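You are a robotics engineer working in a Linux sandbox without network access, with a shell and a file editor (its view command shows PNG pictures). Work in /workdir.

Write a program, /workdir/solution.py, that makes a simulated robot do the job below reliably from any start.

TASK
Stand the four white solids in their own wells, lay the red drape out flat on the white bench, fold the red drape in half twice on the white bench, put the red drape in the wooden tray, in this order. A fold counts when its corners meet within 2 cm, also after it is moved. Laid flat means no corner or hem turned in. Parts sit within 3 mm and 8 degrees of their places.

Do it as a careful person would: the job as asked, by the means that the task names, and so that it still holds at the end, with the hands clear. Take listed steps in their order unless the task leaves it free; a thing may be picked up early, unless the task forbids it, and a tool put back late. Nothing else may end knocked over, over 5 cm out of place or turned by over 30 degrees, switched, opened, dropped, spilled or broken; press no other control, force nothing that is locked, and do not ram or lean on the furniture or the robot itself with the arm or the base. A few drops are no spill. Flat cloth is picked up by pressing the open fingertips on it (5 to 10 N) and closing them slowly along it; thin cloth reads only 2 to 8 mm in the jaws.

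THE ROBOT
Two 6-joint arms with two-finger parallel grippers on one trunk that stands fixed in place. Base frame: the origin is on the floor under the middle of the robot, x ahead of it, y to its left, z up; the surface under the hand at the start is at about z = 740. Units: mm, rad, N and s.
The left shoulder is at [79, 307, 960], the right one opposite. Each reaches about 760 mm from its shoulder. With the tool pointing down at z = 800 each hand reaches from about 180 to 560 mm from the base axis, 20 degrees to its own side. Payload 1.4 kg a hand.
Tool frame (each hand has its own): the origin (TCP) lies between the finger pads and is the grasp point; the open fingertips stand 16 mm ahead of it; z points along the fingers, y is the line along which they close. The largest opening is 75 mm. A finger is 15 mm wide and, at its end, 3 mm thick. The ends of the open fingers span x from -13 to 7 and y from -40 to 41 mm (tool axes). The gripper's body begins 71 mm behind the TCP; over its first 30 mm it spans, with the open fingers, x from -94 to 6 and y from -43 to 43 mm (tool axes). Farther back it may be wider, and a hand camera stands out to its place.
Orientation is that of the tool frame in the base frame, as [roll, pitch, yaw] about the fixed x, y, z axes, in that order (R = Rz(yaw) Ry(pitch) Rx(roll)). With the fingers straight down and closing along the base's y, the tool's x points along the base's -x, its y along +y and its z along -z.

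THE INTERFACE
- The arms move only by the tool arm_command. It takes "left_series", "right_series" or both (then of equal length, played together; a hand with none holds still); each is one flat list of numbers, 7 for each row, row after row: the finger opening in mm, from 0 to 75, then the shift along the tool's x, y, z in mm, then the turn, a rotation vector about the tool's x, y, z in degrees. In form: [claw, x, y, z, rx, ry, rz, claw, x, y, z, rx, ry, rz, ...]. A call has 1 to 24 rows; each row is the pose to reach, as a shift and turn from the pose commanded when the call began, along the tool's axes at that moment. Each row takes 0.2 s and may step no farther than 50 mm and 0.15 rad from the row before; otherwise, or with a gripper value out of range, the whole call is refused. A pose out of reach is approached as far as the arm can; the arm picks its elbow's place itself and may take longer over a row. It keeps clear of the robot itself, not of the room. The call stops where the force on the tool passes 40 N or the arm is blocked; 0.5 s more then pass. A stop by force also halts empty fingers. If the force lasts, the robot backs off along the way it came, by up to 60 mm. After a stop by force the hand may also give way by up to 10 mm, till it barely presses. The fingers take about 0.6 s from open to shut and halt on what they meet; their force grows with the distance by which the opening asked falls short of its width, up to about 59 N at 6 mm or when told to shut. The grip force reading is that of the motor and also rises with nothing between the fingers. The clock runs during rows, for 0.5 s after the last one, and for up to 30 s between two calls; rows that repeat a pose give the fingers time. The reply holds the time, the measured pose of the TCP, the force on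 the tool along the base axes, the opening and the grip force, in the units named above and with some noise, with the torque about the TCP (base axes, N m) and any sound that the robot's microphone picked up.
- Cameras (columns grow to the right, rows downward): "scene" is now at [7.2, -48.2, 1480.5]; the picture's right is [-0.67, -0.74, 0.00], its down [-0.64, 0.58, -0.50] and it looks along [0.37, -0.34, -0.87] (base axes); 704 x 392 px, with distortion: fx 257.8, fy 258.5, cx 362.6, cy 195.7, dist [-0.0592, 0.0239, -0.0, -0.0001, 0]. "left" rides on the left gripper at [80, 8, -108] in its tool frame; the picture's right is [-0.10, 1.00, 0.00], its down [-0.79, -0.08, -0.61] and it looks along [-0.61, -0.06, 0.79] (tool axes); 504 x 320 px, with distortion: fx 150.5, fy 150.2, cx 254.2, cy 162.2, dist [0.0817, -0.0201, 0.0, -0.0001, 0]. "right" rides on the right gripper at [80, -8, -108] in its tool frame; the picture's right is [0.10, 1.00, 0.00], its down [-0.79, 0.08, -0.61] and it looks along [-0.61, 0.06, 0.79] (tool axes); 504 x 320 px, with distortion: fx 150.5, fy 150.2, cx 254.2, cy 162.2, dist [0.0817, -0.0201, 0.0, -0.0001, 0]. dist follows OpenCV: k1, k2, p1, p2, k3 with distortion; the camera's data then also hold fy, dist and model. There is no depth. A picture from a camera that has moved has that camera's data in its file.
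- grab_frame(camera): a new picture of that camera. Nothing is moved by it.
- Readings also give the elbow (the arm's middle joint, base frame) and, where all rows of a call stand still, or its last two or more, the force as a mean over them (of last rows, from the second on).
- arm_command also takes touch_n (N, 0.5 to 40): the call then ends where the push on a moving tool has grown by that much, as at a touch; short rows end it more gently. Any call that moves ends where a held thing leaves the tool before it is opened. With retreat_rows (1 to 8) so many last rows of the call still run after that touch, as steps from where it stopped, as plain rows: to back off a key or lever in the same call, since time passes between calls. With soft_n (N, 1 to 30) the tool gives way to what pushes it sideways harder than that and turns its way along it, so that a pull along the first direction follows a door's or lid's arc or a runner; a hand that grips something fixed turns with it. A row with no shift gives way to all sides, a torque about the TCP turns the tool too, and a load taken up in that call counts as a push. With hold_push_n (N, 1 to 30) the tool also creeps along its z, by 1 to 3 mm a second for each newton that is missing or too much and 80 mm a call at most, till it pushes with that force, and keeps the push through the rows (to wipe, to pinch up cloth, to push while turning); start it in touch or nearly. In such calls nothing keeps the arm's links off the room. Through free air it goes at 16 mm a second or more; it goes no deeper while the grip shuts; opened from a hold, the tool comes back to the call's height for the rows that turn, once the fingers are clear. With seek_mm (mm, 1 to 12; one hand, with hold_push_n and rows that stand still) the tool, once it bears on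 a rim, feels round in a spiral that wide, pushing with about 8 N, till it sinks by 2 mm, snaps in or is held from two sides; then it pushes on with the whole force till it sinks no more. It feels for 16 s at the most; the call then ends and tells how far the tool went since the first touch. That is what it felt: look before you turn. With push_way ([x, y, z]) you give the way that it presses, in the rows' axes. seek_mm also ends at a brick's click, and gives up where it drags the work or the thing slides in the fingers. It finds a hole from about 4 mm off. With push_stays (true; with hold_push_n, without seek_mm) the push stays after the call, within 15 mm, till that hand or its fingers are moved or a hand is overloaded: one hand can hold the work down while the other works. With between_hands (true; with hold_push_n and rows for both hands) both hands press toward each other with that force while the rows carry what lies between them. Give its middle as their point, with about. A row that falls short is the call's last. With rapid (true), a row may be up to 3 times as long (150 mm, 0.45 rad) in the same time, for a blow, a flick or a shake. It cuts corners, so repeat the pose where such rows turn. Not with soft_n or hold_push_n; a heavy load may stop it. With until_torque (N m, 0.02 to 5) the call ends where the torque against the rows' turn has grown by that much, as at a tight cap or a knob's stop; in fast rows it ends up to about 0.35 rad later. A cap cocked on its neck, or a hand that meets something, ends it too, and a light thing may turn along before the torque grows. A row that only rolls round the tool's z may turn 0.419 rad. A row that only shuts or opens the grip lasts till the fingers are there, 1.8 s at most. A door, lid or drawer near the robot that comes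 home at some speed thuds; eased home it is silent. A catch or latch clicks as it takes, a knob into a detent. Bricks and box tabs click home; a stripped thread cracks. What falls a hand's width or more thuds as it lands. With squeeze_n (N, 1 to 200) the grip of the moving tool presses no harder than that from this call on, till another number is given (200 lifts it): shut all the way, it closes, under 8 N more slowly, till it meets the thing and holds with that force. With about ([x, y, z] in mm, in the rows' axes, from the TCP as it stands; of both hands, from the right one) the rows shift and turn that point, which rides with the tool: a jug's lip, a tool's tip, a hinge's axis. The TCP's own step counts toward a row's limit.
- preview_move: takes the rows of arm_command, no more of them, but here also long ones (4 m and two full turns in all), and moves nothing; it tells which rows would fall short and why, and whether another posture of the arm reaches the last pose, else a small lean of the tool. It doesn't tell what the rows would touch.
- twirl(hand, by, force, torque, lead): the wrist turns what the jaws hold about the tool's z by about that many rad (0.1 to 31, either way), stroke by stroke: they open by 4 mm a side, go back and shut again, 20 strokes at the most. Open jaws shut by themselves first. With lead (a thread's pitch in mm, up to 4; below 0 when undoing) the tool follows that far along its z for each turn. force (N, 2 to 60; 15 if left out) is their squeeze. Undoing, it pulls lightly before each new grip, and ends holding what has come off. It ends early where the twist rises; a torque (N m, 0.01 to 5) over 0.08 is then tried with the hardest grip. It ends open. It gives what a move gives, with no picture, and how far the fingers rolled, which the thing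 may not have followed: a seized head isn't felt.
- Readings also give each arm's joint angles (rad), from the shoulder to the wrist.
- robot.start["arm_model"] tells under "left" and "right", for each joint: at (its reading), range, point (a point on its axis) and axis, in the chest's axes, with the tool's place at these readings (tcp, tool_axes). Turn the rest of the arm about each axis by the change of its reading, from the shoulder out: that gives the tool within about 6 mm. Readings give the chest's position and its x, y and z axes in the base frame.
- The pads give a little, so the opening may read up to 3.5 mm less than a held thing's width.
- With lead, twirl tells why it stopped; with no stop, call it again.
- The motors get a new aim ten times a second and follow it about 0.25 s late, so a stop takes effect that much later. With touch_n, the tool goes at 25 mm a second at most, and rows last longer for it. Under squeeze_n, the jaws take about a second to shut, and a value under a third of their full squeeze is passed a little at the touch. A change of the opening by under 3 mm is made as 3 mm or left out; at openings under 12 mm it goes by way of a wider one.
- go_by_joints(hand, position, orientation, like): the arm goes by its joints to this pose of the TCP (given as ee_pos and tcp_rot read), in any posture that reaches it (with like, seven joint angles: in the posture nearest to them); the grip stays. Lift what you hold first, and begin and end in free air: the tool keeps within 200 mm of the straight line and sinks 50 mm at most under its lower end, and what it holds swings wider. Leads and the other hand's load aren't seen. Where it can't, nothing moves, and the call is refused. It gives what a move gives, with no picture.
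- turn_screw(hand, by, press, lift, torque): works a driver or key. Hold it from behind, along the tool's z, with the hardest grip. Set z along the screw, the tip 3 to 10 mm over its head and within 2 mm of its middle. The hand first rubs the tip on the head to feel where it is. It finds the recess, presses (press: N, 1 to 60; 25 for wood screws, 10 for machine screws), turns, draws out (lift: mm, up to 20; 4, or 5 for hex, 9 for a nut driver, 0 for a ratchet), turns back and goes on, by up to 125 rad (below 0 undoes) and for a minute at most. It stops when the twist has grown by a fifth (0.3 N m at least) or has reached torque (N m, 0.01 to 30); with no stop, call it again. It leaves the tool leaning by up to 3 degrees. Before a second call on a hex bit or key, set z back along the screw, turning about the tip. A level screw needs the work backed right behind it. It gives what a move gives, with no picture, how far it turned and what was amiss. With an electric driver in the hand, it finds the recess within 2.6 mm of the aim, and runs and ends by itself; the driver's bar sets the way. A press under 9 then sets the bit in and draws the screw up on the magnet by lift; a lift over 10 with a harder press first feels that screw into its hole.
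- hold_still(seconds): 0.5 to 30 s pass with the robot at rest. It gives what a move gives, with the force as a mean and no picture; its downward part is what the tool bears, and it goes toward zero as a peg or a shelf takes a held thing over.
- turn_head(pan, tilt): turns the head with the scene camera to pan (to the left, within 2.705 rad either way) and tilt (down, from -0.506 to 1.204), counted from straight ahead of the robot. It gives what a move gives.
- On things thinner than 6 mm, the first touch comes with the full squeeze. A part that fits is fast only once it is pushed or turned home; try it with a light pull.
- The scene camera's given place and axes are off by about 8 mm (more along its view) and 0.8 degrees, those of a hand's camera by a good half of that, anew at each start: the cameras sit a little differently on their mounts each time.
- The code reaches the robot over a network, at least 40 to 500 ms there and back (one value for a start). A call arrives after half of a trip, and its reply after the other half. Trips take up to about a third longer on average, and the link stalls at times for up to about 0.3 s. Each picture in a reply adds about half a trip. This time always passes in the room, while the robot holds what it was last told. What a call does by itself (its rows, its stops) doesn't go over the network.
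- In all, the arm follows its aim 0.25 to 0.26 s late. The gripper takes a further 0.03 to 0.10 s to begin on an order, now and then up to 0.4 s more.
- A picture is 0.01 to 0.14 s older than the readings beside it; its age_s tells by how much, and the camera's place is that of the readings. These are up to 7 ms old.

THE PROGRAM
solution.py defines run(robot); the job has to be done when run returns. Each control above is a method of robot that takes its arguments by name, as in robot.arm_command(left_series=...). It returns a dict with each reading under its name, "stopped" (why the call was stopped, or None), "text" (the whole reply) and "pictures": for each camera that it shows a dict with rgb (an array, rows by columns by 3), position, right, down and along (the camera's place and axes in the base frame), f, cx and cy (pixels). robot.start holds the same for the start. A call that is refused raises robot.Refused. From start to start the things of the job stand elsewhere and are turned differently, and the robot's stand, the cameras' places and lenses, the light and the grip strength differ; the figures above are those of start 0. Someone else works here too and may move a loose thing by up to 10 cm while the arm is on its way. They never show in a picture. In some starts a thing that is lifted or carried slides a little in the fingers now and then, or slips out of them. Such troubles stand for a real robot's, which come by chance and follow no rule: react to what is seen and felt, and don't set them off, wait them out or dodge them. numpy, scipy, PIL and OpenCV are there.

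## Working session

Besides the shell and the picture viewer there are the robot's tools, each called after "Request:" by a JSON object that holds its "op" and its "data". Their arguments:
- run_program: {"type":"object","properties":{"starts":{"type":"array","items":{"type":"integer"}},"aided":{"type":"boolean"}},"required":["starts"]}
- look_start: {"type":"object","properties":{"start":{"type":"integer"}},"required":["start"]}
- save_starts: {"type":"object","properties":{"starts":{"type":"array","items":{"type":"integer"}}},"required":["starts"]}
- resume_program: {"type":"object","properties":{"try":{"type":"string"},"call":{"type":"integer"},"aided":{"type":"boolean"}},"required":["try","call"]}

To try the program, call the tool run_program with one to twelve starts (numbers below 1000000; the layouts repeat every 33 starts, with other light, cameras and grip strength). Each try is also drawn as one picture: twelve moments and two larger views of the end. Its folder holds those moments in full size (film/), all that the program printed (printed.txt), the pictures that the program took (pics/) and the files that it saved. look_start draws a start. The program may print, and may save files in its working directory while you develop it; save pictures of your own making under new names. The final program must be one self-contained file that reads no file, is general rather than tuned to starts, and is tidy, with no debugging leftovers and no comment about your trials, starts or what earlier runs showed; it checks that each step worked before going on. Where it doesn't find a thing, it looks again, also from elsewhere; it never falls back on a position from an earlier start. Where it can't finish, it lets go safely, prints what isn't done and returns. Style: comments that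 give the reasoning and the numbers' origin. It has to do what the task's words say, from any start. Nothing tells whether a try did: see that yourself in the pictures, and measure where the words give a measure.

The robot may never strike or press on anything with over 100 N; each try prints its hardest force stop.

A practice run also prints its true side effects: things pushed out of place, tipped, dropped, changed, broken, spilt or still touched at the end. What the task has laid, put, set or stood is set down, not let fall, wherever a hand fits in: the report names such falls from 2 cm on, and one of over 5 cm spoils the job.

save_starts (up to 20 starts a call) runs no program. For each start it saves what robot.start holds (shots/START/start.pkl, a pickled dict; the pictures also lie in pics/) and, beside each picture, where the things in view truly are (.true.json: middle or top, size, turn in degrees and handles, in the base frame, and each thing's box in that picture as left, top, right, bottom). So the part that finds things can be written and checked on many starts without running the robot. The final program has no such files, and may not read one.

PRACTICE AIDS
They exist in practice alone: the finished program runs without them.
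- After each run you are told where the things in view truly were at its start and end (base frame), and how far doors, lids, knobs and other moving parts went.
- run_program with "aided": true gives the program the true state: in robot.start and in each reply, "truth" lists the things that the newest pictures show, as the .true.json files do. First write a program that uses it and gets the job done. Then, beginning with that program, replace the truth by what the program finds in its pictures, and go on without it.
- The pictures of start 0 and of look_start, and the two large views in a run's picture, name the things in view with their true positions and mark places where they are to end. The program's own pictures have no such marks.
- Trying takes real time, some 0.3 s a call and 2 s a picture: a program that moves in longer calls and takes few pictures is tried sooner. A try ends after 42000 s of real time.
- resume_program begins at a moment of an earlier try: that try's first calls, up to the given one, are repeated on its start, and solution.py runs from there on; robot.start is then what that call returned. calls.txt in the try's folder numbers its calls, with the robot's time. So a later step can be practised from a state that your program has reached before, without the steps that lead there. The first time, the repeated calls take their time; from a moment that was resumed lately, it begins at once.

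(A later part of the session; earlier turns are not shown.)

```bash
cd /workdir && cat src/00_head.py src/20_motion.py src/65_room.py src/70_see_drape.py
```

```text
"""Seat four solids in their wells, then spread, fold and stow a drape."""
import copy
import itertools
import re

import cv2
import numpy as np
from scipy.optimize import least_squares
from scipy.spatial.distance import cdist
from scipy.spatial.transform import Rotation
from scipy.stats import siegelslopes

BENCH_Z = 740.0
UP = np.array([0.0, 0.0, 1.0])


class Failed(Exception):
    """A step could not be done; the text says why."""


class Stopped(Failed):
    """A move ended before its last row."""


class Moved(Failed):
    """A thing is not where it was seen, or was not gripped; nothing is spoilt yet."""


def rx(a):
    c, s = np.cos(a), np.sin(a)
    return np.array([[1, 0, 0], [0, c, -s], [0, s, c]])


def ry(a):
    c, s = np.cos(a), np.sin(a)
    return np.array([[c, 0, s], [0, 1, 0], [-s, 0, c]])


def rz(a):
    c, s = np.cos(a), np.sin(a)
    return np.array([[c, -s, 0], [s, c, 0], [0, 0, 1]])


def turn_matrix(vector):
    return cv2.Rodrigues(np.asarray(vector, float))[0]


def turn_vector(matrix):
    return cv2.Rodrigues(np.asarray(matrix, float))[0].ravel()


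def norm(v):
    return np.linalg.norm(v, axis=-1)


def unit(v):
    v = np.asarray(v, float)
    return v / np.maximum(norm(v), 1e-9)[..., None]


def heading(v):
    return np.arctan2(v[1], v[0])


def level(angle):
    """The level unit vector with that heading."""
    return np.array([np.cos(angle), np.sin(angle), 0.0])


def wrap(angle, period=2 * np.pi):
    return (angle + period / 2) % period - period / 2


def at_height(p, z):
    return np.array([p[0], p[1], z], float)


def first(items):
    return items[0]
# -------------------------------------------------------------------- motion

# The joints are springs (N m per rad) with dry friction: each comes to rest
# short of its aim by DEAD_BAND, half the width of its hysteresis loop.
STIFFNESS = np.array([80.0, 80.0, 80.0, 10.0, 10.0, 10.0])
DEAD_BAND = np.radians([0.3, 1.45, 1.0, 0.8, 0.65, 0.55])
# Behind the motor, each link trails by the play of its gear.
GEAR_PLAY = np.radians([0.14, 0.08, 0.04, 0.04, 0.07, 0.08])
JITTER = np.radians(0.15)  # the scatter of where a joint comes to rest
ROW_MM, ROW_RAD, CALL_ROWS = 48.0, 0.145, 24  # just inside arm_command's limits
ARMS_APART = 25.0  # each arm may trail its command by some 10 mm
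DETOURS = sorted(itertools.product(range(0, 121, 20), range(-60, 121, 20)), key=lambda d: np.hypot(*d))
LIFT = 95.0  # how far a hand comes straight down and goes straight up
CLEAR_Z = BENCH_Z + 115  # a hand above this passes over everything on the bench


def spread_over(knots, count, way=None):
    """So many even steps through knots that lie so far along a way; the first knot is left out."""
    way = np.arange(len(knots)) if way is None else way
    return np.array([np.interp(np.linspace(0, way[-1], count + 1)[1:], way, k) for k in np.transpose(knots)]).T


class Arm:
    """One arm: what it was told, what it reads, and how its readings err."""

    def __init__(self, hand, reading):
        self.hand, self.shoulder = hand, SHOULDER[hand]
        self.ahead = inverse(hand, self.shoulder + [300, 0, -100], tool_turn(0))
        self.set_error(np.zeros(12))
        self.update(reading)
        self.told, self.claw = self.read, OPEN  # the pose that the next rows count from
        self.forget_aim()

    def forget_aim(self):
        self.drag = np.zeros(6)  # the way that each joint last moved, -1 to 1
        self.aim = self.q        # the true joint angles that are aimed at
        self.push = np.zeros(3)  # the force that the tool is asked to exert
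        self.trim = np.zeros(6)  # what settling has added to the command

    def set_error(self, error):
        """Six joint offsets, then a shift and a turn of the whole arm.

        The shift is counted at a tool ahead of the shoulder, where it is least.
        """
        self.error, self.offset, self.turn = error, error[:6], turn_matrix(error[9:])
        read, true = (forward(self.hand, self.ahead + d)[0] for d in (0, self.offset))
        self.shift = read + error[6:9] - self.turn @ true

    def tool(self, q):
        """The true pose of the tool at true joint angles."""
        p, R = forward(self.hand, q)
        return self.turn @ p + self.shift, self.turn @ R

    def joints(self, p, R):
        return inverse(self.hand, (p - self.shift) @ self.turn, self.turn.T @ R)

    def update(self, reading):
        turn = Rotation.from_euler("xyz", reading[self.hand + "_tcp_rot"]).as_matrix()
        self.read = (np.array(reading[self.hand + "_ee_pos"], float), turn)
        self.width = float(reading[self.hand + "_width"])
        self.force = np.array(reading[self.hand + "_contact_force"], float)

    @property
    def q(self):
        return inverse(self.hand, *self.read) + self.offset - GEAR_PLAY * self.drag

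    @property
    def pose(self):
        return self.tool(self.q)

    @property
    def goal(self):
        return self.tool(self.aim)

    def leeways(self, p, R):
        """About the radians left to the joint stops, to singular elbow, wrist and shoulder, and to the robot itself."""
        q = self.joints(p, R)
        short = norm(self.tool(q)[0] - p) if q[2] <= ELBOW_STRAIGHT else 0.0
        return np.append(np.minimum(q - Q_LOW, Q_HIGH - q),
                         [0.5 * (q[2] - ELBOW_STRAIGHT - 0.15) - short / 100, 1.25 - abs(q[4] - np.pi / 2),
                          (norm((p - R @ HAND - self.shoulder)[:2]) - 45) / 300,
                          (body_gap(self.hand, q - self.offset) - 10) / 150])

    def leeway(self, p, R):
        return self.leeways(p, R).min()

    def line(self, p, R=None, step=30.0, rows=1, start=None):
        """Joint rows that take the tool along a straight line."""
        p0, R0 = start or self.goal
        turn = turn_vector(R0.T @ (R0 if R is None else R))
        n = int(np.ceil(max(rows, norm(p - p0) / step, norm(turn) * 280 / step)))
        return [self.joints(p0 + t * (p - p0), R0 @ turn_matrix(t * turn))
                for t in np.arange(1, n + 1) / n]

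    def swing(self, p, R, floor=CLEAR_Z, step=40.0):
        """Joint rows to a pose: by the joints, but over floor and round the robot itself."""
        def cleared(q):
            place, turn = self.tool(q)
            lowest = (place[2] + OPEN_HAND[:, :3] @ turn[2] - OPEN_HAND[:, 3]).min()
            place = place + max(0.0, floor - lowest) * UP
            out = level(heading(place - self.shoulder))
            for rise, away in DETOURS:
                if self.leeway(place + rise * UP + away * out, turn) > enough:
                    return self.joints(place + rise * UP + away * out, turn)
            return q

        enough = min(0.08, self.leeway(p, R), self.leeway(*self.goal)) - 0.01
        end = self.joints(p, R)
        knots = np.array([self.aim, *map(cleared, np.linspace(self.aim, end, 25)), end])
        poses = [self.tool(q) for q in knots]
        way = np.cumsum([0] + [max(norm(b[0] - a[0]), 300 * norm(turn_vector(a[1].T @ b[1])), 1e-3)
                               for a, b in zip(poses, poses[1:])])
        self.trim = np.zeros(6)
        return spread_over(knots, int(np.ceil(way[-1] / step)), way)

    def order(self, q, push):
        """The pose to command so that the joints come to q and the tool exerts push."""
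        self.drag = np.clip(self.drag + (q - self.aim) / 0.002, -1, 1)
        self.aim, self.push = q, push
        points, _, p, _ = chain(self.hand, q)
        band = DEAD_BAND.copy()
        # The shoulder's friction grows with its load, so with the wrist's reach.
        band[1] *= 0.55 + 0.45 * norm((points[3] - points[1])[:2]) / 380
        spring = jacobian(self.hand, q)[:3].T @ push / 1000 / STIFFNESS
        told = q - self.offset + self.drag * (band + GEAR_PLAY) + spring + self.trim
        told[2] = max(told[2], ELBOW_STRAIGHT + 0.1)
        return forward(self.hand, np.clip(told, Q_LOW + 0.02, Q_HIGH - 0.02))

    def make_up(self):
        """Add to the command what each joint still lacks, where that is more than its jitter."""
        lack = self.aim - self.q
        matters = abs(lack) > JITTER + GEAR_PLAY
        # A joint that has gone too far must cross its dead band again, and then tends to jump.
        back = matters & (lack * self.drag < 0)
        self.trim += matters * lack - back * np.sign(lack) * 2 * JITTER
        self.drag = np.where(matters, np.sign(lack), self.drag)


def in_short_rows(tracks, rapid):
    """The same tracks, with rows put in wherever a step is longer than arm_command takes."""
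    rows = {arm: [arm.told] for arm in tracks}
    for poses in zip(*tracks.values()):
        steps = [(p - old[-1][0], turn_vector(old[-1][1].T @ R), claw)
                 for (p, R, claw), old in zip(poses, rows.values())]
        longest = max(max(norm(shift) / ROW_MM, norm(turn) / ROW_RAD) for shift, turn, _ in steps)
        parts = int(longest / (3 if rapid else 1)) + 1
        for (shift, turn, claw), old in zip(steps, rows.values()):
            p, R = old[-1][:2]
            old += [(p + t * shift, R @ turn_matrix(t * turn), claw) for t in np.arange(1, parts + 1) / parts]
    return {arm: old[1:] for arm, old in rows.items()}


class Rig:
    """The robot with its two arms."""

    def __init__(self, robot):
        self.robot = robot
        self.left, self.right = self.arms = [Arm(hand, robot.start) for hand in SIDE]
        self.reply = robot.start

    def note(self, reply):
        self.reply = reply
        for arm in self.arms:
            arm.update(reply)

    def wait(self, seconds):
        self.note(self.robot.hold_still(seconds=seconds))

    def play(self, paths, claw=None, push=(0, 0, 0), rest=2, rapid=False):
        """Run joint rows ({arm: rows}) while the opening and the push ramp to new values.

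        The wrists need two rows of rest to catch up.
        """
        n = max(len(path) for path in paths.values())
        tracks = {arm: [] for arm in paths}
        for arm, path in paths.items():
            claw0, push0 = arm.claw, arm.push
            claw1 = claw0 if claw is None else claw[arm] if isinstance(claw, dict) else claw
            for t, q in zip(np.arange(1, n + 1) / n, spread_over([arm.aim, *path], n)):
                pose = arm.order(q, push0 + t * (np.asarray(push) - push0))
                tracks[arm].append((*pose, claw0 + t * (claw1 - claw0)))
            tracks[arm] += tracks[arm][-1:] * rest
        self.follow(tracks, rapid)

    def follow(self, tracks, rapid):
        """Command poses ({arm: [(place, turn, opening)]}), call after call.

        A joint that sticks in its dead band can stop a call as blocked, and a
        change in a pinched fold as a lost load; both are worth going on after.
        """
        stops = 0
        while any(tracks.values()):
            tracks = in_short_rows(tracks, rapid)
            done = min(CALL_ROWS, *map(len, tracks.values()))
            series = {}
            for arm, track in tracks.items():
                p0, R0 = arm.told
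                series[arm.hand + "_series"] = [
                    float(x) for p, R, claw in track[:done]
                    for x in (np.clip(claw, 0, OPEN), *(R0.T @ (p - p0)), *np.degrees(turn_vector(R0.T @ R)))]
            self.note(self.robot.arm_command(rapid=rapid, **series))
            short = re.search(".*out of reach.*", self.reply["text"])
            trouble = self.reply["stopped"] or (short and short[0])
            if trouble:
                print("  !", trouble[:150], [a.width for a in tracks])  # dev
                row = re.search(r"row (\d+)", trouble)
                done, stops = min(done, int(row[1])) if row else done, stops + 1
            for arm, track in tracks.items():
                arm.told, arm.claw = track[done - 1][:2], track[done - 1][2]
                if trouble:
                    self.resync(arm)
            if trouble and (stops > 3 or not re.search("blocked|left the", trouble)):
                for arm in tracks:
                    arm.forget_aim()
                raise Stopped(trouble)
            tracks = {arm: track[done - bool(trouble):] for arm, track in tracks.items()}

    def resync(self, arm):
        """Make the commanded pose known again by commanding the present one in the base frame."""
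        p, R = arm.told = arm.read
        try:
            self.note(self.robot.go_by_joints(
                hand=arm.hand, position=p.tolist(),
                orientation=Rotation.from_matrix(R).as_euler("xyz").tolist(),
                like=list(self.reply[arm.hand + "_joint angles"])))
        except self.robot.Refused as refusal:
            print("The commanded pose is taken from the reading:", refusal)

    def move(self, arm, p, R=None, step=30.0, **options):
        self.play({arm: arm.line(p, R, step)}, **options)

    def stay(self, arms, rows, **options):
        """Rows in which only the opening or the push changes."""
        self.play({arm: [arm.aim] * rows for arm in arms}, **options)

    def settle(self, arms, within=2.5, tries=3):
        """Correct the command till the tools read within so many mm of their goals."""
        for _ in range(tries):
            off = [arm for arm in arms if norm(arm.pose[0] - arm.goal[0]) > within]
            if not off:
                return
            for arm in off:
                arm.make_up()
            self.stay(off, 2, rest=0)

    def travel(self, arm, p, R, floor=CLEAR_Z, **options):
        self.play({arm: arm.swing(p, R, floor)}, **options)

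    def travel_all(self, poses, **options):
        """Swing arms to poses ({arm: pose}) together, bowing outward as far as keeps them apart."""
        paths = {arm: arm.swing(*pose) for arm, pose in poses.items()}
        if len(paths) == 2:
            n = max(8, *map(len, paths.values()))
            bow = np.outer(np.minimum(1, 2 * np.sin(np.linspace(0, np.pi, n + 1)[1:])), [-1, 0, 0, 0, 0, 0])
            choices = []
            for aside in (0.0, 0.15, 0.3, 0.5, 0.7):
                rows = [spread_over([arm.aim, *paths[arm]], n) + aside * bow for arm in self.arms]
                gap = min(arms_gap(*joints) for joints in list(zip(*rows))[:-1])
                choices.append((min(gap, ARMS_APART) - 10 * aside, rows))
            paths = dict(zip(self.arms, max(choices, key=first)[1]))
        if paths:
            self.play(paths, **options)

    def let_go(self, arms, claw):
        """Ease the push, open and rise from where the hands truly are."""
        poses = {arm: arm.pose for arm in arms}
        for arm in arms:
            arm.trim = np.zeros(6)
        self.play({arm: arm.line(*pose) for arm, pose in poses.items()}, rest=1)
        self.stay(arms, 3, claw=claw, rest=1)
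        self.play({arm: arm.line(p + np.clip(CLEAR_Z + 45 - p[2], 0, LIFT) * UP, step=12)
                   for arm, (p, _) in poses.items()})

    def park(self, arms):
        """Swing arms, folded short, to their own sides, out of the scene camera's way."""
        poses = {}
        for arm in arms:
            yaw = -SIDE[arm.hand] * np.radians(118)
            place = arm.shoulder + 210 * level(yaw) + 20 * UP
            if norm(arm.goal[0] - place) > 30:
                poses[arm] = place, tool_turn(yaw)
        self.travel_all(poses)
# ---------------------------------------------------------------- making room

DRAPE = 395.0  # the side of the square drape
SHEET = Prism("drape", 4, DRAPE, 0.1)
PINCH_REACH = 662.0  # from a shoulder to a corner; farther out the hand's camera meets the bench
HIDDEN_X = 190.0     # nearer than this, the robot's plate hides the bench from the head
ROOM = 30.0          # wanted round the flat drape, which lands within 20 mm of its aim
FINGER_ROOM = 45.0   # wanted beside an edge that is to be pinched


def pinched(margin, ample):
    """A cost that is zero for an ample margin, 1 for none and infinite for less."""
    return np.inf if margin < 0 else max(0.0, 1 - margin / ample) ** 2


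def site_cost(cell, site):
    """How bad a place is for the flat drape; its x axis is the way in which the drape is drawn out."""
    corners = site.place(site.corners[:4])
    reaches = norm((corners - np.repeat([cell.left.shoulder, cell.right.shoulder], 2, 0))[:, :2])
    cost = pinched(PINCH_REACH - reaches.max(), 70) + pinched(corners[:, 0].min() - HIDDEN_X, 30)
    if cost == np.inf:
        return cost
    beside_holder = room_round(site, [cell.holder]) - ROOM / 2
    # The tray is easy to shift; the filled holder is left alone if at all possible.
    return (cost + pinched(cell.edge_gap(corners).min() - 8, ROOM) + pinched(cell.wall_gap(corners, 0) - 40, ROOM)
            + pinched(room_round(site, [cell.board]) - 8, ROOM) + 1.5 * site.yaw ** 2
            + min(pinched(beside_holder, 40), 1.5 + abs(beside_holder) / 25)
            + max(0.0, FINGER_ROOM - room_round(site, [cell.tray])) / 300)


def free_places(cell, thing, within):
    """The poses on the bench to which the holder or the tray can slide straight, the nearest first."""
    steps = np.arange(-15, 16) * within / 15
    turns = (0.0, wrap(cell.bench.yaw - thing.yaw, np.pi / 2))[:1 + (thing is cell.tray)]
    others = cell.neighbours(thing)
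    least = min(8.0, room_round(thing, others) - 1)
    for x, y, turn in sorted(itertools.product(steps, steps, turns), key=lambda m: np.hypot(*m[:2]) + 150 * abs(m[2])):
        way = [thing.at(thing.p + [t * x, t * y, 0], rz(t * turn) @ thing.R) for t in (1, 0.75, 0.5, 0.25)]
        corners = way[0].place(thing.corners)
        if (cell.edge_gap(corners).min() > -thing.across / 9 and cell.wall_gap(corners, 0) > 20
                and all(room_round(pose, others) > least for pose in way)):
            yield way[0]


def nearest_place(cell, thing, within, suits):
    """The nearest free place that suits and to which a hand can bring the thing, or None."""
    if suits(thing):
        return thing
    tried = []
    for goal in free_places(cell, thing, within):
        if all(norm(goal.p - p) > within / 8 for p in tried) and suits(goal):
            if cell.shift_plan(thing, goal)[0] > 0:
                return goal
            tried.append(goal.p)
            if len(tried) == 6:
                break
    return None


def plan_site(cell):
    """Where to lay the drape out, and where the holder and the tray must stand for that."""
    sites = [SHEET.at([x, y, BENCH_Z], rz(np.radians(yaw)))
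             for x, y, yaw in itertools.product(range(390, 521, 10), range(-450, 451, 10), range(-30, 31, 5))]
    tried = []
    for cost, site in sorted(((site_cost(cell, site), site) for site in sites), key=first):
        if cost == np.inf:
            break
        if all(norm(site.p - p) > 15 for p in tried):
            tried.append(site.p)
            goals = {thing: nearest_place(cell, thing, within, lambda goal: room_round(goal, [site]) > least(goal))
                     for thing, within, least in ((cell.holder, 180, lambda goal: ROOM / (1 + (goal is cell.holder))),
                                                  (cell.tray, 260, lambda goal: FINGER_ROOM))}
            if all(goals.values()):
                print("site", site.p[:2], round(np.degrees(site.yaw)), "%.2f" % cost, len(tried), [(goal.p - thing.p)[:2] for thing, goal in goals.items()])  # dev
                return site, goals
    raise Failed("there is no room to lay the drape out")


def clear_site(cell, site):
    """The site if it is still free, else a new one, with the holder and the tray shifted off it."""
    if site and room_round(site, [cell.holder, cell.tray]) > 5:
        return site
    site, goals = plan_site(cell)
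    for thing, goal in goals.items():
        cell.shift(thing, goal)
    return site
# ---------------------------------------------------------- seeing the drape

CLOTH_Z = BENCH_Z + 1.5
OUTLINE_STEP = 2.0
ZOOM = 3  # outlines are traced in a picture enlarged so many times


def cloth_mask(view):
    """The drape in the enlarged picture, cut where its colour is half blended with the ground's."""
    # This mix of the colours is near zero for white, grey, wood and blue alike.
    redness = view.colour @ np.float32([1, -2, 1])
    core = cv2.morphologyEx(np.uint8(view.red & (redness > 0.05)), cv2.MORPH_OPEN, disc(1))
    share = redness / np.maximum(cv2.dilate(cv2.blur(redness, (3, 3)), disc(2)), 0.05)
    share = np.maximum(share * cv2.dilate(core, disc(2)), cv2.erode(core, disc(1)))
    return np.uint8(cv2.resize(share, None, fx=ZOOM, fy=ZOOM, interpolation=cv2.INTER_LINEAR) > 0.5)


def fit_line(points):
    """A point on the best line, its direction from the first point on, and the scatter about it."""
    middle = points.mean(0)
    _, spread, axes = np.linalg.svd(points - middle, full_matrices=False)
    return middle, axes[0] * np.sign(axes[0] @ (points[-1] - points[0])), spread[1] / len(points) ** 0.5


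def crossing(one, other):
    """Where two fitted lines meet."""
    return one[0] + one[1] * np.linalg.lstsq(np.array([one[1], -other[1]]).T, other[0] - one[0], rcond=None)[0][0]


class Tip:
    """A place where an outline juts out, with the two edges that lead away from it."""

    def __init__(self, outline, index):
        self.index = index
        runs = [outline.run(index, way * DRAPE) for way in (1, -1)]
        # The picture's blur rounds off the first few millimetres.
        lines = [fit_line(run[3:22]) for run in runs]
        _, self.hems, scatters = zip(*lines)
        self.angle = np.arccos(np.clip(np.dot(*self.hems), -1, 1))
        self.bluntness = norm(crossing(*lines) - runs[0][0])
        self.p = crossing(*lines) if self.bluntness < 7 else runs[0][0]
        self.scatter = max(scatters)
        self.lengths = [self.smooth_length(run) for run in runs]
        inside = self.p + np.mgrid[8:41:4, 8:41:4].reshape(2, -1).T @ np.array(self.hems)
        self.roughness = np.log(sample(outline.view.grey, outline.view.project(inside)) + 0.02).std()
        doubts = [(self.angle - np.pi / 2) / 0.2, self.bluntness / 10, self.scatter / 1.0, self.roughness / 0.1,
                  60 / sum(self.lengths)]
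        self.cornerness = 1 / (1 + np.square(doubts).sum() ** 2)

    @staticmethod
    def smooth_length(run):
        """How far an edge goes on without a kink."""
        ways = unit(run[10:] - run[3:-7])
        kinks = np.append((ways[7:] * ways[:-7]).sum(1) < np.cos(0.4), True)
        return (kinks.argmax() + 12) * OUTLINE_STEP


class Outline:
    """The drape's outline in a view, as points on the bench, anticlockwise."""

    def __init__(self, view):
        self.view = view
        contours = cv2.findContours(cloth_mask(view), cv2.RETR_EXTERNAL, cv2.CHAIN_APPROX_NONE)[0]
        contour = max(contours, key=cv2.contourArea, default=())
        if len(contour) < 60 * ZOOM:
            raise Failed("the drape is not to be seen")
        points = view.on_plane((contour[:, 0] + 0.5) / ZOOM - 0.5, CLOTH_Z)
        points = np.clip(np.mean([np.roll(points, k, 0) for k in range(-2, 3)], 0), -1200, 1200)
        area = cv2.contourArea(np.float32(points[:, :2]), oriented=True)
        points, self.area = points[::1 if area > 0 else -1], abs(area)
        way = np.cumsum(norm(points - np.roll(points, 1, 0)))
        stops = np.arange(0, way[-1], OUTLINE_STEP)
        self.points = np.array([np.interp(stops, way, k, period=way[-1]) for k in points.T]).T

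    def run(self, index, length):
        """The points from index on for so many mm, clockwise if that is below zero."""
        steps = np.sign(length) * np.arange(abs(length) / OUTLINE_STEP)
        return self.points[(index + steps.astype(int)) % len(self.points)]

    def tips(self):
        ahead, behind = (unit(np.roll(self.points, k, 0) - self.points) for k in (-9, 9))
        turn = np.arctan2(np.cross(ahead, behind)[:, 2], -(ahead * behind).sum(1))
        sharpest = turn >= np.max([np.roll(turn, k) for k in range(-9, 10)], 0)
        seen = sample(cv2.erode(self.view.open, disc(2)), self.view.project(self.points)) > 0
        return [Tip(self, i) for i in np.flatnonzero(sharpest & seen & (turn > 0.45))]

    def bare(self, frame):
        """The points that have the bench beside them, not a hand, and the outward normals there, in a frame."""
        out = np.cross(unit(np.roll(self.points, -4, 0) - np.roll(self.points, 4, 0)), UP)
        bare = sample(self.view.bench, self.view.project(self.points + 10 * out)) > 0
        return (self.points[bare] - frame.p) @ frame.R, out[bare] @ frame.R

    def agreement(self, view, place):
        """How well another view agrees on the cloth round a place: its overlap over the union."""
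        spots = at_height(place, CLOTH_Z) + np.mgrid[-90:91:6, -90:91:6, 0:1].reshape(3, -1).T
        (was_red, was_bare), (is_red, is_bare) = (sample(np.dstack([v.red & v.open, v.bench]), v.project(spots)).T
                                                  for v in (self.view, view))
        overlap = (was_red & is_red).sum() + 1
        return overlap / (overlap + (was_red & is_bare | was_bare & is_red).sum())

    def find_end(self, guess, width, sides=(1, -1)):
        """The frame in the middle of a straight end of the drape, x pointing away from the cloth.

        Hands may hide the corners, so it is fitted to the end's edge and to the side edges next to it.
        """
        frame = guess
        for reach in (75, 25, 10):
            (x, y, _), (ahead, aside, _) = (table.T for table in self.bare(frame))
            on_end = (ahead > 0.85) & (abs(x) < reach) & (abs(y) < width / 2 + reach)
            if on_end.sum() < width / 4 / OUTLINE_STEP:
                raise Failed("the end of the drape does not lie where it should")
            slope, shift = siegelslopes(x[on_end], y[on_end])
            near = abs(x - shift - slope * y + 50) < 40
            offsets = [(y + slope * (x - shift - slope * y) - side * width / 2)[near & (side * aside > 0.85)]
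                       for side in sides]
            offsets = [np.median(o[abs(o) < reach]) for o in offsets if (abs(o) < reach).sum() > 5]
            if not offsets:
                raise Failed("the sides of the drape are hidden")
            middle = np.mean(offsets)
            frame = frame.at(frame.place(np.array([shift + slope * middle, middle, 0])), frame.R @ rz(-np.arctan(slope)))
        return frame


class Quad:
    """Four corners fitted to an outline, anticlockwise from the far left one as seen along yaw."""

    def __init__(self, outline, yaw):
        self.outline = outline
        box = cv2.boxPoints(cv2.minAreaRect(np.float32(outline.points[:, :2])))
        ways = sorted(box - box.mean(0), key=lambda way: (heading(way) - yaw) % (2 * np.pi))
        # Each corner is the point that lies farthest out between the box's two sides there.
        ends = [(outline.points[:, :2] @ (unit(way - ways[i - 1]) + unit(way - ways[i - 3]))).argmax()
                for i, way in enumerate(ways)]
        runs = [outline.run(a, max(30, (b - a) % len(outline.points)) * OUTLINE_STEP)
                for a, b in zip(ends, np.roll(ends, -1))]
        self.corners = np.array([crossing(fit_line(runs[i - 1][-60:-8]), fit_line(runs[i][8:60])) for i in range(4)])
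        sides = np.roll(self.corners, -1, 0) - self.corners
        self.p, self.lengths, self.out = self.corners.mean(0), norm(sides), np.cross(unit(sides), UP)
        self.middles = self.corners + sides / 2
        self.blunt = cdist(self.corners, outline.points).min(1)
        self.waves = np.array([abs((run[8:-8] - corner) @ out).max()
                               for run, corner, out in zip(runs, self.corners, self.out)])
        print("   quad", self.p[:2], "len", self.lengths, "blunt", self.blunt, "waves", self.waves, "area %.3f" % (outline.area / DRAPE ** 2))  # dev
```

```bash
cd /workdir && cat src/85_fold.py src/88_stow.py src/90_job.py src/x_dev.py src/x_full.py src/x_lay.py src/x_run.py tools/b.sh
```

```text
# --------------------------------------------------------- folding the drape

EDGE_BITE = 34.0  # from a straight edge to the inner finger
HALF = 184.0      # the length of a folded side: half the drape, less what the springy fold takes up
PUSHED_IN = 9.0   # how much of the cloth a pinch pushes in under the inner finger
STRIP = Prism("drape", 4, HALF, 0.1, length=DRAPE)


class Folding:
    """The third step: two folds."""

    def __init__(self, hands, site):
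        self.cell, self.hands, self.site = hands.cell, hands, site

    def quad(self):
        return Quad(Outline(self.cell.glance()), self.site.yaw)

    def strip_cost(self, strip):
        """How bad a place is for the once folded drape. Both hands have to get at one end of it."""
        cell = self.cell
        lacks = [ROOM - room_round(strip, [cell.holder]), ROOM / 2 - room_round(strip, [cell.board]),
                 FINGER_ROOM + 12 - room_round(strip, [cell.tray]), ROOM - cell.edge_gap(strip.place(strip.corners)).min()]
        return np.square([*np.maximum(lacks, 0) / 8, (strip.p[0] - 380) / 30, (abs(strip.p[1]) - 190) / 100,
                          strip.yaw / 0.1]).sum()

    def take_hem(self, quad):
        """Pinch both ends of the far hem, or else of the near one; gives how far in from its ends."""
        hands = self.hands
        for *ends, side in ((0, 3, 3), (1, 2, 1)):
            corners, inward = quad.corners[ends], -quad.out[side]
            along = unit(corners[::-1] - corners)
            grips = hands.pair(*(tip_pinches(p, (hem, inward), inward) for p, hem in zip(corners, along)))
            if grips:
                hands.take(grips, quad.outline)
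                print("   ways", [round(np.degrees(np.arccos(g.pinch.way @ inward))) for g in grips])  # dev
                return np.array([np.array([hem, inward]) @ (hands.landed[grip.arm] - PUSHED_IN * grip.pinch.way - p)
                                 for grip, p, hem in zip(grips, corners, along)])
        raise Failed("neither the far hem nor the near one is within reach")

    def first(self):
        """Hang the drape from one hem, lay its lower half toward the robot and its upper half back over that.

        This way the held hem is drawn out flat at the end, where it would curl back if merely turned over.
        """
        cell, hands = self.cell, self.hands
        quad = self.quad()
        strip = min((STRIP.at([x, self.site.p[1] + y, BENCH_Z], rz(np.radians(yaw))) for x, y, yaw in itertools.product(
            range(340, 451, 10), range(-100, 101, 10), range(-15, 16, 5))), key=self.strip_cost)
        insets = self.take_hem(quad)
        print("   strip", strip.p[:2], round(np.degrees(strip.yaw)), "%.1f" % self.strip_cost(strip), "insets", insets.round().tolist()); drape("got"); tips(cell)  # dev
        between = fingertips(cell.left.goal) - fingertips(cell.right.goal)
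        turn = rz(wrap(strip.yaw + np.pi / 2 - heading(between)))
        hands.carry(hands.abreast(self.site, norm(between), (0, 200)), rest=0)
        hands.carry(hands.abreast(strip, norm(between), (40, HANG + 30)), turn, step=20)
        span = hands.stretch(DRAPE + 10)
        hands.carry(hands.abreast(strip, span, (122, HANG + 20)), step=20, rest=6)
        # A little more than half is laid, so that the head sees past the hands.
        hands.carry(hands.abreast(strip, span, (77, HANG - 15), (-125, HANG - 230)), step=16)
        outline = Outline(cell.look())
        show(outline.view, [], "mid"); drape("mid")  # dev
        hem = outline.find_end(strip.at(strip.place(HALF / 2 * level(0))), DRAPE - 5)
        aside = (insets[1, 0] - insets[0, 0]) / 2

        def ways(*stations):
            # A few millimetres more than the span keep the held hem taut.
            return {arm: [hem.place(np.array([-depth - short, aside + side * (span / 2 + 3), z]))
                          for short, z in stations] for arm, depth, side in zip(cell.arms, insets[:, 1], (1, -1))}

        hands.carry(ways((150, 150), (45, 60), (16, 20)), hem.R @ strip.R.T, step=16)
        cell.settle(cell.arms)
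        hands.carry(ways((0, 14)), step=5)
        show(cell.look(), [], "end"); print("FOLD1 hem", hem.p[:2], "%.1f span %.1f" % (np.degrees(hem.yaw), span)); drape("end"); tips(cell)  # dev
        hands.release(hem.R[:, 0])
        quad = self.quad()
        show(quad.outline.view, [], "once"); drape("once"); gaps(1, hem.R); keep(cell, site=(self.site.p, self.site.R))  # dev
        if abs(quad.lengths - [HALF, DRAPE, HALF, DRAPE]).max() > 30:
            raise Failed("the corners of the first fold do not meet")

    def plan_turn_over(self, arms, pinches):
        """Grips for the leading and the following hand, and the turn by which the first makes room.

        With its body 55 degrees ahead of its fingertips, the leading hand also holds its edge the way it is to lie.
        """
        inward, best = pinches[0].way, (-np.inf,)
        leads, follows = (self.hands.grips(arm, [pinch]) for arm, pinch in zip(arms, pinches))
        for lead, lean, twist in itertools.product(leads[:1], (0, -0.35, 0.35), (0, -0.17, 0.17)):
            turn = rz(twist) @ turn_matrix(lean * inward) @ turn_matrix(np.radians(55) * np.cross(UP, inward))
            joints = give_way({lead.arm: (lead.pinch.inner + 22 * UP, turn @ lead.R)}, np.zeros(3))[1]
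            for grip in follows:
                gap = min(arms_gap(**joints, **{grip.arm.hand: grip.arm.joints(*grip.pose(z))}) for z in (0, 45, LIFT))
                merit = min(gap, 20) / 20 + grip.merit - abs(lean) / 2 - 3 * abs(twist)
                best = max(best, (merit, gap, lead, turn, grip), key=first)
        if len(best) == 1 or best[1] < 0:
            raise Failed("the hands cannot both reach the end of the folded drape")
        print("   plan %.2f gap %.0f" % best[:2], np.degrees(turn_vector(best[3])).round(), np.degrees([best[2].lean, best[4].lean]))  # dev
        return best[2:]

    def second(self):
        """Take the end that both hands reach, draw the rest after it, and turn it over onto the other end."""
        cell, hands, quad = self.cell, self.hands, self.quad()
        # Each end by its free corner and the one on the first fold; the hand on the side to which they go leads.
        side = 1 if quad.p[1] > 0 else -1
        (held, lower), arms = (quad.corners[[3, 2]], quad.corners[[0, 1]])[::side], cell.arms[::side]
        along, inward = unit(held[1] - held[0]), -quad.out[1 + side]
        pinches = [Pinch(p + EDGE_BITE * inward, inward) for p in (held[0] + 34 * along, held[1] - 40 * along)]
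        lead, turn, follow = self.plan_turn_over(arms, pinches)
        hands.take([lead], quad.outline)
        hands.carry({lead.arm: [lead.pinch.inner + 22 * UP]}, turn, step=16)
        cell.travel(follow.arm, *follow.pose(LIFT), claw=SPAN, rest=0)
        hands.pinch([follow])
        insets = {arm: np.array([along, inward]) @ (hands.landed[arm] - held[0]) - [0, PUSHED_IN] for arm in arms}
        print("   insets2", [v.round().tolist() for v in insets.values()]); drape("got2"); tips(cell)  # dev
        # The farther out the other end lies, the more it has to come; lifting alone draws it by 55 mm.
        draw = np.clip(abs(quad.p[1]) - 20, 150, 230)
        hands.carry({arm: [hands.landed[arm] - out * inward + z * UP for out, z in ((15, 60), (draw - 55, 110))]
                     for arm in arms}, step=16)
        outline, width = Outline(cell.look()), norm(lower[1] - lower[0])
        show(outline.view, [], "drawn"); drape("drawn")  # dev
        end = outline.find_end(STRIP.at(at_height(lower.mean(0) - draw * inward, BENCH_Z), rz(heading(inward))),
                               width, [-side])

        def ways(*stations):
            return {arm: [end.place(np.array([-depth - short, side * (inset - width / 2), z])) for short, z in stations]
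                    for arm, (inset, depth) in insets.items()}

        hands.carry(ways((190, 145), (110, 135), (42, 60), (16, 24)), rz(end.yaw - heading(inward)), step=16)
        cell.settle(arms)
        hands.carry(ways((0, 20)), step=5)
        print("FOLD2 corner", end.place(np.array([0, -side * width / 2, 0]))[:2], "%.1f" % np.degrees(wrap(end.yaw - heading(inward)))); drape("end2"); tips(cell)  # dev
        # Barely opened and drawn off forward, the fingers comb the edge flat.
        hands.release(UP + 0.3 * inward, 24, 50 * end.R[:, 0])
        quad = self.quad()
        show(quad.outline.view, [], "twice"); drape("twice"); gaps(2, end.R * [1, side, 1]); keep(cell, site=(self.site.p, self.site.R))  # dev
        if abs(quad.lengths - 200).max() > 30:
            raise Failed("the corners of the second fold do not meet")
        return -end.R[:, 0]
# --------------------------------------------------------- stowing the drape

OVER_RIM = 65.0  # held so high, the drooping ends of the packet's edge clear the tray's 28 mm rim


class Stowing:
    """The last step: the packet is drawn over the tray's rim by a folded edge; hung up, it would collapse."""

    def __init__(self, hands, spine):
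        self.cell, self.hands, self.spine = hands.cell, hands, spine

    def way(self, grip, tray):
        """The best way for a grip into the tray: its cost, the fingertips' points and the turn."""
        ways, start, out = [], grip.pinch.inner, -grip.pinch.way
        for axis in (level(tray.yaw + k * np.pi / 2) for k in range(4)):
            end, turn = at_height(tray.p + 72 * axis, BENCH_Z), wrap(heading(axis) - heading(out))
            # The packet trails the hand, so the way bends early and ends along the tray's axis.
            bend = end - 0.55 * norm(end - start) * axis
            points = [(1 - t) ** 2 * start + 2 * t * (1 - t) * bend + t ** 2 * end for t in np.linspace(0, 1, 13)]
            strain = max(0.15 - grip.arm.leeway(points[i] + 30 * UP, rz(turn * i / 12) @ tool_turn(grip.yaw, lean))
                         for i, lean in ((9, 0.0), (12, 0.0)))
            ways.append((abs(turn) + norm(bend - start) / 100 - 0.0045 * norm(end - start) + 10 * max(0, strain),
                         points, turn))
        return min(ways, key=first)

    def run(self):
        cell, hands = self.cell, self.hands
        for _ in range(4):
            view = cell.glance()
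            quad = Quad(Outline(view), heading(self.spine))
            beyond = abs((quad.corners - cell.tray.p) @ cell.tray.R)[:, :2].max()
            show(view, [cell.tray], "stow"); drape("stow"); gaps(3, rz(heading(-self.spine))); print("   beyond %.0f" % beyond); keep(cell)  # dev
            if beyond < 132:
                return
            grips = [grip for side in range(4) for arm in cell.arms for grip in hands.grips(
                arm, [Pinch(quad.middles[side] - EDGE_BITE * quad.out[side], -quad.out[side], 0.3 * (side == 3))])[:1]]

            def best(tray):
                return min(((self.way(grip, tray)[0] - grip.merit, grip) for grip in grips), key=first)

            def suits(tray):
                return sample(view.open, view.project(tray.place(0.9 * tray.corners))).all() and best(tray)[0] < 0.8

            goal = grips and nearest_place(cell, cell.tray, 330, suits)
            if not goal:
                raise Failed("no hand can draw the drape into the tray")
            if goal is not cell.tray and beyond > 200:
                cell.shift(cell.tray, goal)
            cost, grip = best(cell.tray)
            hands.take([grip], quad.outline)
            cell.refind(cell.tray, cell.look())
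            _, points, turn = self.way(grip, cell.tray)
            print("   stow %.2f" % cost, grip.arm.hand, "turn %.0f" % np.degrees(turn), "by spine %.1f" % (-grip.pinch.way @ self.spine))  # dev
            heights = [min(OVER_RIM, 18 + norm(p - points[-1])) for p in points]
            hands.carry({grip.arm: [p + z * UP for p, z in zip(points, heights)]}, rz(turn), step=14)
            cell.settle([grip.arm])
            hands.release(-rz(turn) @ grip.pinch.way, 42)
            self.spine = rz(turn) @ self.spine
        raise Failed("the drape would not lie within the tray")
# -------------------------------------------------------------------- the job

class Job:
    """The steps in their order, each begun again when it goes wrong."""

    def __init__(self, robot):
        self.cell = Cell(robot)
        self.hands = Hands(self.cell)
        self.spreading = Spreading(self.hands)
        self.done = 0

    def persist(self, step):
        """Run a step, and again as long as it fails before it has disturbed the drape."""
        for _ in range(3):
            try:
                return step()
            except Moved as trouble:
                print(f"Looking again: {trouble}.")
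                self.hands.give_up(self.spreading.site)
        raise Failed("the drape could not be gripped")

    def drape(self):
        for _ in range(2):
            self.done = 1
            self.spreading.run()
            try:
                self.done, folding = 2, Folding(self.hands, self.spreading.site)
                self.persist(folding.first)
                stowing = Stowing(self.hands, self.persist(folding.second))
                self.done = 3
                self.persist(stowing.run)
                self.done = 4
                return
            except Failed as trouble:
                print(f"Laying the drape out again: {trouble}.")
                self.hands.give_up(self.spreading.site)
        raise Failed("the drape did not come out right in any attempt")

    def tidy(self):
        """Slide the tray and the holder back to where they stood."""
        cell = self.cell
        for thing in (cell.tray, cell.holder):
            if thing.name in cell.homes:
                cell.glance()
                if norm(thing.p - cell.homes[thing.name].p) > 30:
                    cell.shift(thing, cell.homes[thing.name])

    def run(self):
        self.cell.survey()
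        Seating(self.cell).run()
        print("SEATED call", SPY[0].calls, "real %.0f" % (time.time() - T0)); keep(self.cell)  # dev
        self.drape()
        self.tidy()
import os, pickle, time, traceback
np.set_printoptions(precision=1, suppress=True, linewidth=170)
T0 = time.time()
_log = open("log.txt", "w")
_texts = open("texts.txt", "w")
def print(*a):
    _log.write(" ".join(map(str, a)).replace(".0,", ",").replace(".0]", "]") + "\n"); _log.flush()
TRUTH, SPY = {}, []
START = int(os.getcwd().split("start")[-1].split("_")[0]) if "start" in os.getcwd() else -1
def show(view, things, tag, points=(), scale=2):
    im = cv2.resize(np.clip(view.colour[..., ::-1] * 215, 0, 255).astype(np.uint8), None, fx=scale, fy=scale, interpolation=cv2.INTER_CUBIC)
    sets = [t.place(t.edges(view.p)[0]) for t in things if t] + [np.reshape(p, (-1, 3)) for p in points]
    for P, col in zip(sets, itertools.cycle([(0, 255, 0), (255, 0, 0), (0, 255, 255), (255, 0, 255), (255, 255, 0)])):
        for u in view.project(P):
            if abs(u).max() < 5000: cv2.circle(im, tuple(int(round(16 * ((x + .5) * scale - .5))) for x in u), 16 if len(P) > 8 else 40, col, -1, cv2.LINE_AA, 4)
    name = "dbg_%03d_%s" % (SPY[0].calls, tag); cv2.imwrite(name + ".jpg", im)
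    v = copy.copy(view); v.evidence = {}; v.colour = v.colour.astype(np.float16); v.grey = None
    pickle.dump(dict(view={k: x for k, x in v.__dict__.items() if k != "camera"}, things=[(t.name, t.p, t.R) for t in things if t], points=points, truth=dict(TRUTH)), open(name + ".pkl", "wb"))
def miss(solid):
    t = next((t for n, t in TRUTH.items() if n.endswith(solid.name) and "centre" in t), None)
    return t and "vs truth %s tilt %.0f/%d" % (solid.p - t["centre"], np.degrees(np.arccos(min(1, solid.R[2, 2]))), t["tilt"])
class Spy:
    """Counts calls and keeps the truth."""
    def __init__(self, robot):
        self._r = robot; self.start = robot.start; self.Refused = robot.Refused; self.calls = 0; self.truth = TRUTH; SPY.append(self); self._see(robot.start)
    def _see(self, r):
        self.truth.update({t["name"]: t for t in r.get("truth") or []})
    def __getattr__(self, name):
        f = getattr(self._r, name)
        def call(**kw):
            self.calls += 1; r = f(**kw); self._see(r)
            _texts.write("%d %s %r\n" % (self.calls, name, {k: v for k, v in r.items() if k in ("text", "stopped")})); _texts.flush()
            return r
        return call
def run(robot):
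    try: main(Spy(robot))
    except Exception: print(traceback.format_exc())
    print("real %.0f" % (time.time() - T0))
def drape(tag=""):
    d = TRUTH.get("red drape")
    if d: print("DRAPE", tag, d["own_corners"], "open", d["lies_open"], "top", d["top_z"], "call", SPY[0].calls, "real %.0f" % (time.time() - T0))
def keep(cell, **more):
    g = cell.first_glance, cell.robot, cell.reply; cell.first_glance = cell.robot = cell.reply = None
    def plain(o):
        if isinstance(o, (Arm, Camera, Prism)): return {k: v for k, v in o.__dict__.items() if k != "arm"}
    pickle.dump(dict(arms=[plain(a) for a in cell.arms], cams=[plain(c) for c in cell.cameras.values()], things={k: plain(getattr(cell, k)) for k in ("holder", "tray", "board", "bench")},
                     solids={k: (s.p, s.R) for k, s in cell.solids.items()}, seated=cell.seated, homes={k: (s.p, s.R) for k, s in cell.homes.items()}, more=more), open("keep_%03d.pkl" % SPY[0].calls, "wb"))
    cell.first_glance, cell.robot, cell.reply = g
def restore(robot, run, call):
    d = pickle.load(open("/workdir/runs/%s/keep_%03d.pkl" % (run, call), "rb")); robot.calls = call
    robot.start = dict(pickle.load(open("/workdir/shots/0/start.pkl", "rb")), **{k: v for k, v in robot.start.items() if k != "pictures"})
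    c = Cell(robot)
    for o, s in zip(c.arms + list(c.cameras.values()), d["arms"] + d["cams"]): o.__dict__.update(s)
    for k, s in d["things"].items(): o = copy.copy(HOLDER); o.__dict__.update(s); setattr(c, k, o)
    shapes = {s.name: s for s in SOLIDS + [HOLDER, TRAY]}
    c.solids = {k: shapes[k].at(*v) for k, v in d["solids"].items()}; c.homes = {k: shapes[k].at(*v) for k, v in d["homes"].items()}; c.seated = d["seated"]
    return c, d["more"]
def own(): return np.array(TRUTH["red drape"]["own_corners"], float) * [1, 1, 0] + BENCH_Z * UP
def variant():
    v = open("/tmp/variants").read().split("\n"); open("/tmp/variants", "w").write("\n".join(v[1:])); print("VARIANT", v[0]); return eval("dict(%s)" % v[0])
def tips(cell): print("     tips", *[fingertips(a.pose) for a in cell.arms if a.claw == 0], [a.width for a in cell.arms if a.claw == 0])
def is_corner(p): return "red drape" in TRUTH and "".join(str(i) for i, d in enumerate(norm(own() - p)) if d < 25)
def gaps(n, R):
    """Where the corners lie from the lowest one, in axes R (x toward the free hems)."""
    if "red drape" not in TRUTH: return
    o = np.array(TRUTH["red drape"]["own_corners"], float) @ R
    if n == 1:
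        o = o[np.argsort(-o[:, 1])]; pairs = [p[np.argsort(p[:, 2])] for p in (o[:2], o[2:])]
        print("GAPS1", *[(p[1] - p[0]).round() for p in pairs], "worst %.0f" % max(norm(p[1] - p[0]) for p in pairs))
    else:
        o = o[np.argsort(o[:, 2])]; print("GAPS%d" % n, *(o[1:] - o[0]).round(), "worst %.0f xy %.0f" % (cdist(o, o).max(), cdist(o[:, :2], o[:, :2]).max()))


def main(robot):
    job = Job(robot)
    try: job.run()
    finally: print("DONE", job.done, "calls", robot.calls)
HIDDEN_X, PINCH_REACH = 240.0, 715.0


def label(p):
    d = norm(own() - at_height(p, BENCH_Z)); return int(d.argmin()), round(float(d.min()))


def main(robot):
    c = Cell(robot); c.survey(); c.chance = rng = np.random.default_rng(START); h = Hands(c); s = Spreading(h)
    for cycle in range(12):
        if time.time() - T0 > 1500: break
        c.glance(); s.site = site = clear_site(c, s.site)
        o = Outline(c.glance()); drape("spread"); keep(c, site=(site.p, site.R)); show(o.view, [], "spread")
        flat = is_flat(Quad(o, site.yaw)); print("FLAT", flat)
        def rel(): return ((np.array(TRUTH["red drape"]["own_corners"]) - site.p) @ site.R).round()
        try:
            grips, turn = s.choose(o); s.take(grips, o)
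            if len(grips) == 1: s.trail(*grips); continue
            span = norm(fingertips(c.left.pose) - fingertips(c.right.pose))
            h.carry({arm: [fingertips(arm.goal) + 120 * UP] for arm in c.arms}, rest=0)
            h.carry(h.abreast(site, span, (-100, HANG + 45)), rz(turn), step=35)
            span = h.stretch(560)
            ids = [label(fingertips(a.pose)) for a in c.arms]; hi = np.argsort(-rel()[:, 2]); true = rel()[hi[1], 2] > HANG + 10 and span < 400
            for k in range(3 if true else 1):
                kind = rng.choice(["slow", "fast", "rapid"])
                h.carry(h.abreast(site, span, (-100, HANG + 45), (-225, HANG + 22)), step=30, rest=8)
                low = sorted(np.argsort(rel()[:, 2])[:2], key=lambda i: -rel()[i, 1]); top = sorted(set(range(4)) - set(low), key=lambda i: -rel()[i, 1])
                hang = rel()
                if k == 0: show(c.look(), [], "hang")
                w = min(span, DRAPE)
                if kind == "rapid":
                    h.carry(h.abreast(site, w, (-80, HANG - 50), (125, 70)), step=95, rapid=True, rest=0)
                    h.carry(h.abreast(site, w, (160, 35), (170, 14)), step=15)
                else: h.carry(h.abreast(site, w, (-160, HANG - 20), (160, 35), (170, 14)), step=20 if kind == "slow" else 42)
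                print("LAY", kind, true, "span %.0f" % span, "hang", *hang[low], "->", *rel()[low], "held", *rel()[top]); show(c.look(), [], "laid")
            s.last_held = [fingertips(arm.goal) for arm in c.arms]
            style = rng.choice(["open", "comb"])
            h.release(site.R[:, 0]) if style == "open" else h.release(site.R[:, 0], 24, 35 * site.R[:, 0])
            print("REL", style, true, *rel()[top])
        except Failed as e:
            print("FAILED", e); h.give_up(site)


def main(robot):
    v = variant(); globals().update({k: x for k, x in v.items() if k.isupper()})
    c, more = restore(robot, "031_start13", 188); h = Hands(c); L, R = c.arms
    c.look(); o = own(); inward = unit(o[1] - o[2]); back = np.cross(UP, inward); axis = back
    inner = {L: o[2] + v["at"] * back + 34 * inward, R: o[2] + v["at2"] * back + 36 * inward}
    def see(t): show(c.look(), [], t); drape(t); tips(c); print("gap", arms_gap(L.q, R.q))
    out = Outline(c.look())
    g = h.grips(L, [Pinch(inner[L], inward)])[0]
    h.approach([g], out); h.pinch([g])
    h.carry({L: [inner[L] + 22 * UP]}, turn_matrix(np.radians(v["tilt"]) * axis), step=1)
    gs = h.grips(R, [Pinch(inner[R], inward)])
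    g = max(gs, key=lambda g: min(35, *[arms_gap(L.q, R.joints(*g.pose(z))) for z in (0, 40, LIFT)]) / 30 + g.merit)
    c.travel(R, *g.pose(LIFT), claw=SPAN); h.pinch([g]); see("a")
    def go(x, z, step=12): h.carry({arm: [inner[arm] + x * inward + z * UP] for arm in c.arms}, step=step)
    d = v["draw"]
    go(-d, 50); see("b"); moved = (o[1] - own()[1]) @ inward; print("moved", moved)
    go(160 - moved, v["z"]); see("c"); go(290 - moved, 50); go(335 - moved, 20); see("d")
    h.release(UP + inward * 0.3, 24, 50 * inward)
    show(c.glance(), [], "f"); drape("B"); gaps(2, np.array([inward, back, UP]).T)
#!/bin/bash
# b.sh [extra files]: concatenates src/NN_*.py and the extras into solution.py
cd /workdir; python3 - "$@" <<'P'
import sys,glob
fs=sorted(glob.glob('src/[0-9]*.py'))+['src/'+a for a in sys.argv[1:]]
s='\n\n\n'.join(open(f).read().strip('\n') for f in fs)+'\n'
if len(sys.argv)==1: s=''.join(l for l in s.splitlines(True) if not l.rstrip().endswith('# dev'))
compile(s,'solution.py','exec');open('solution.py','w').write(s);print(len(s.splitlines()),'lines')
P
date
```

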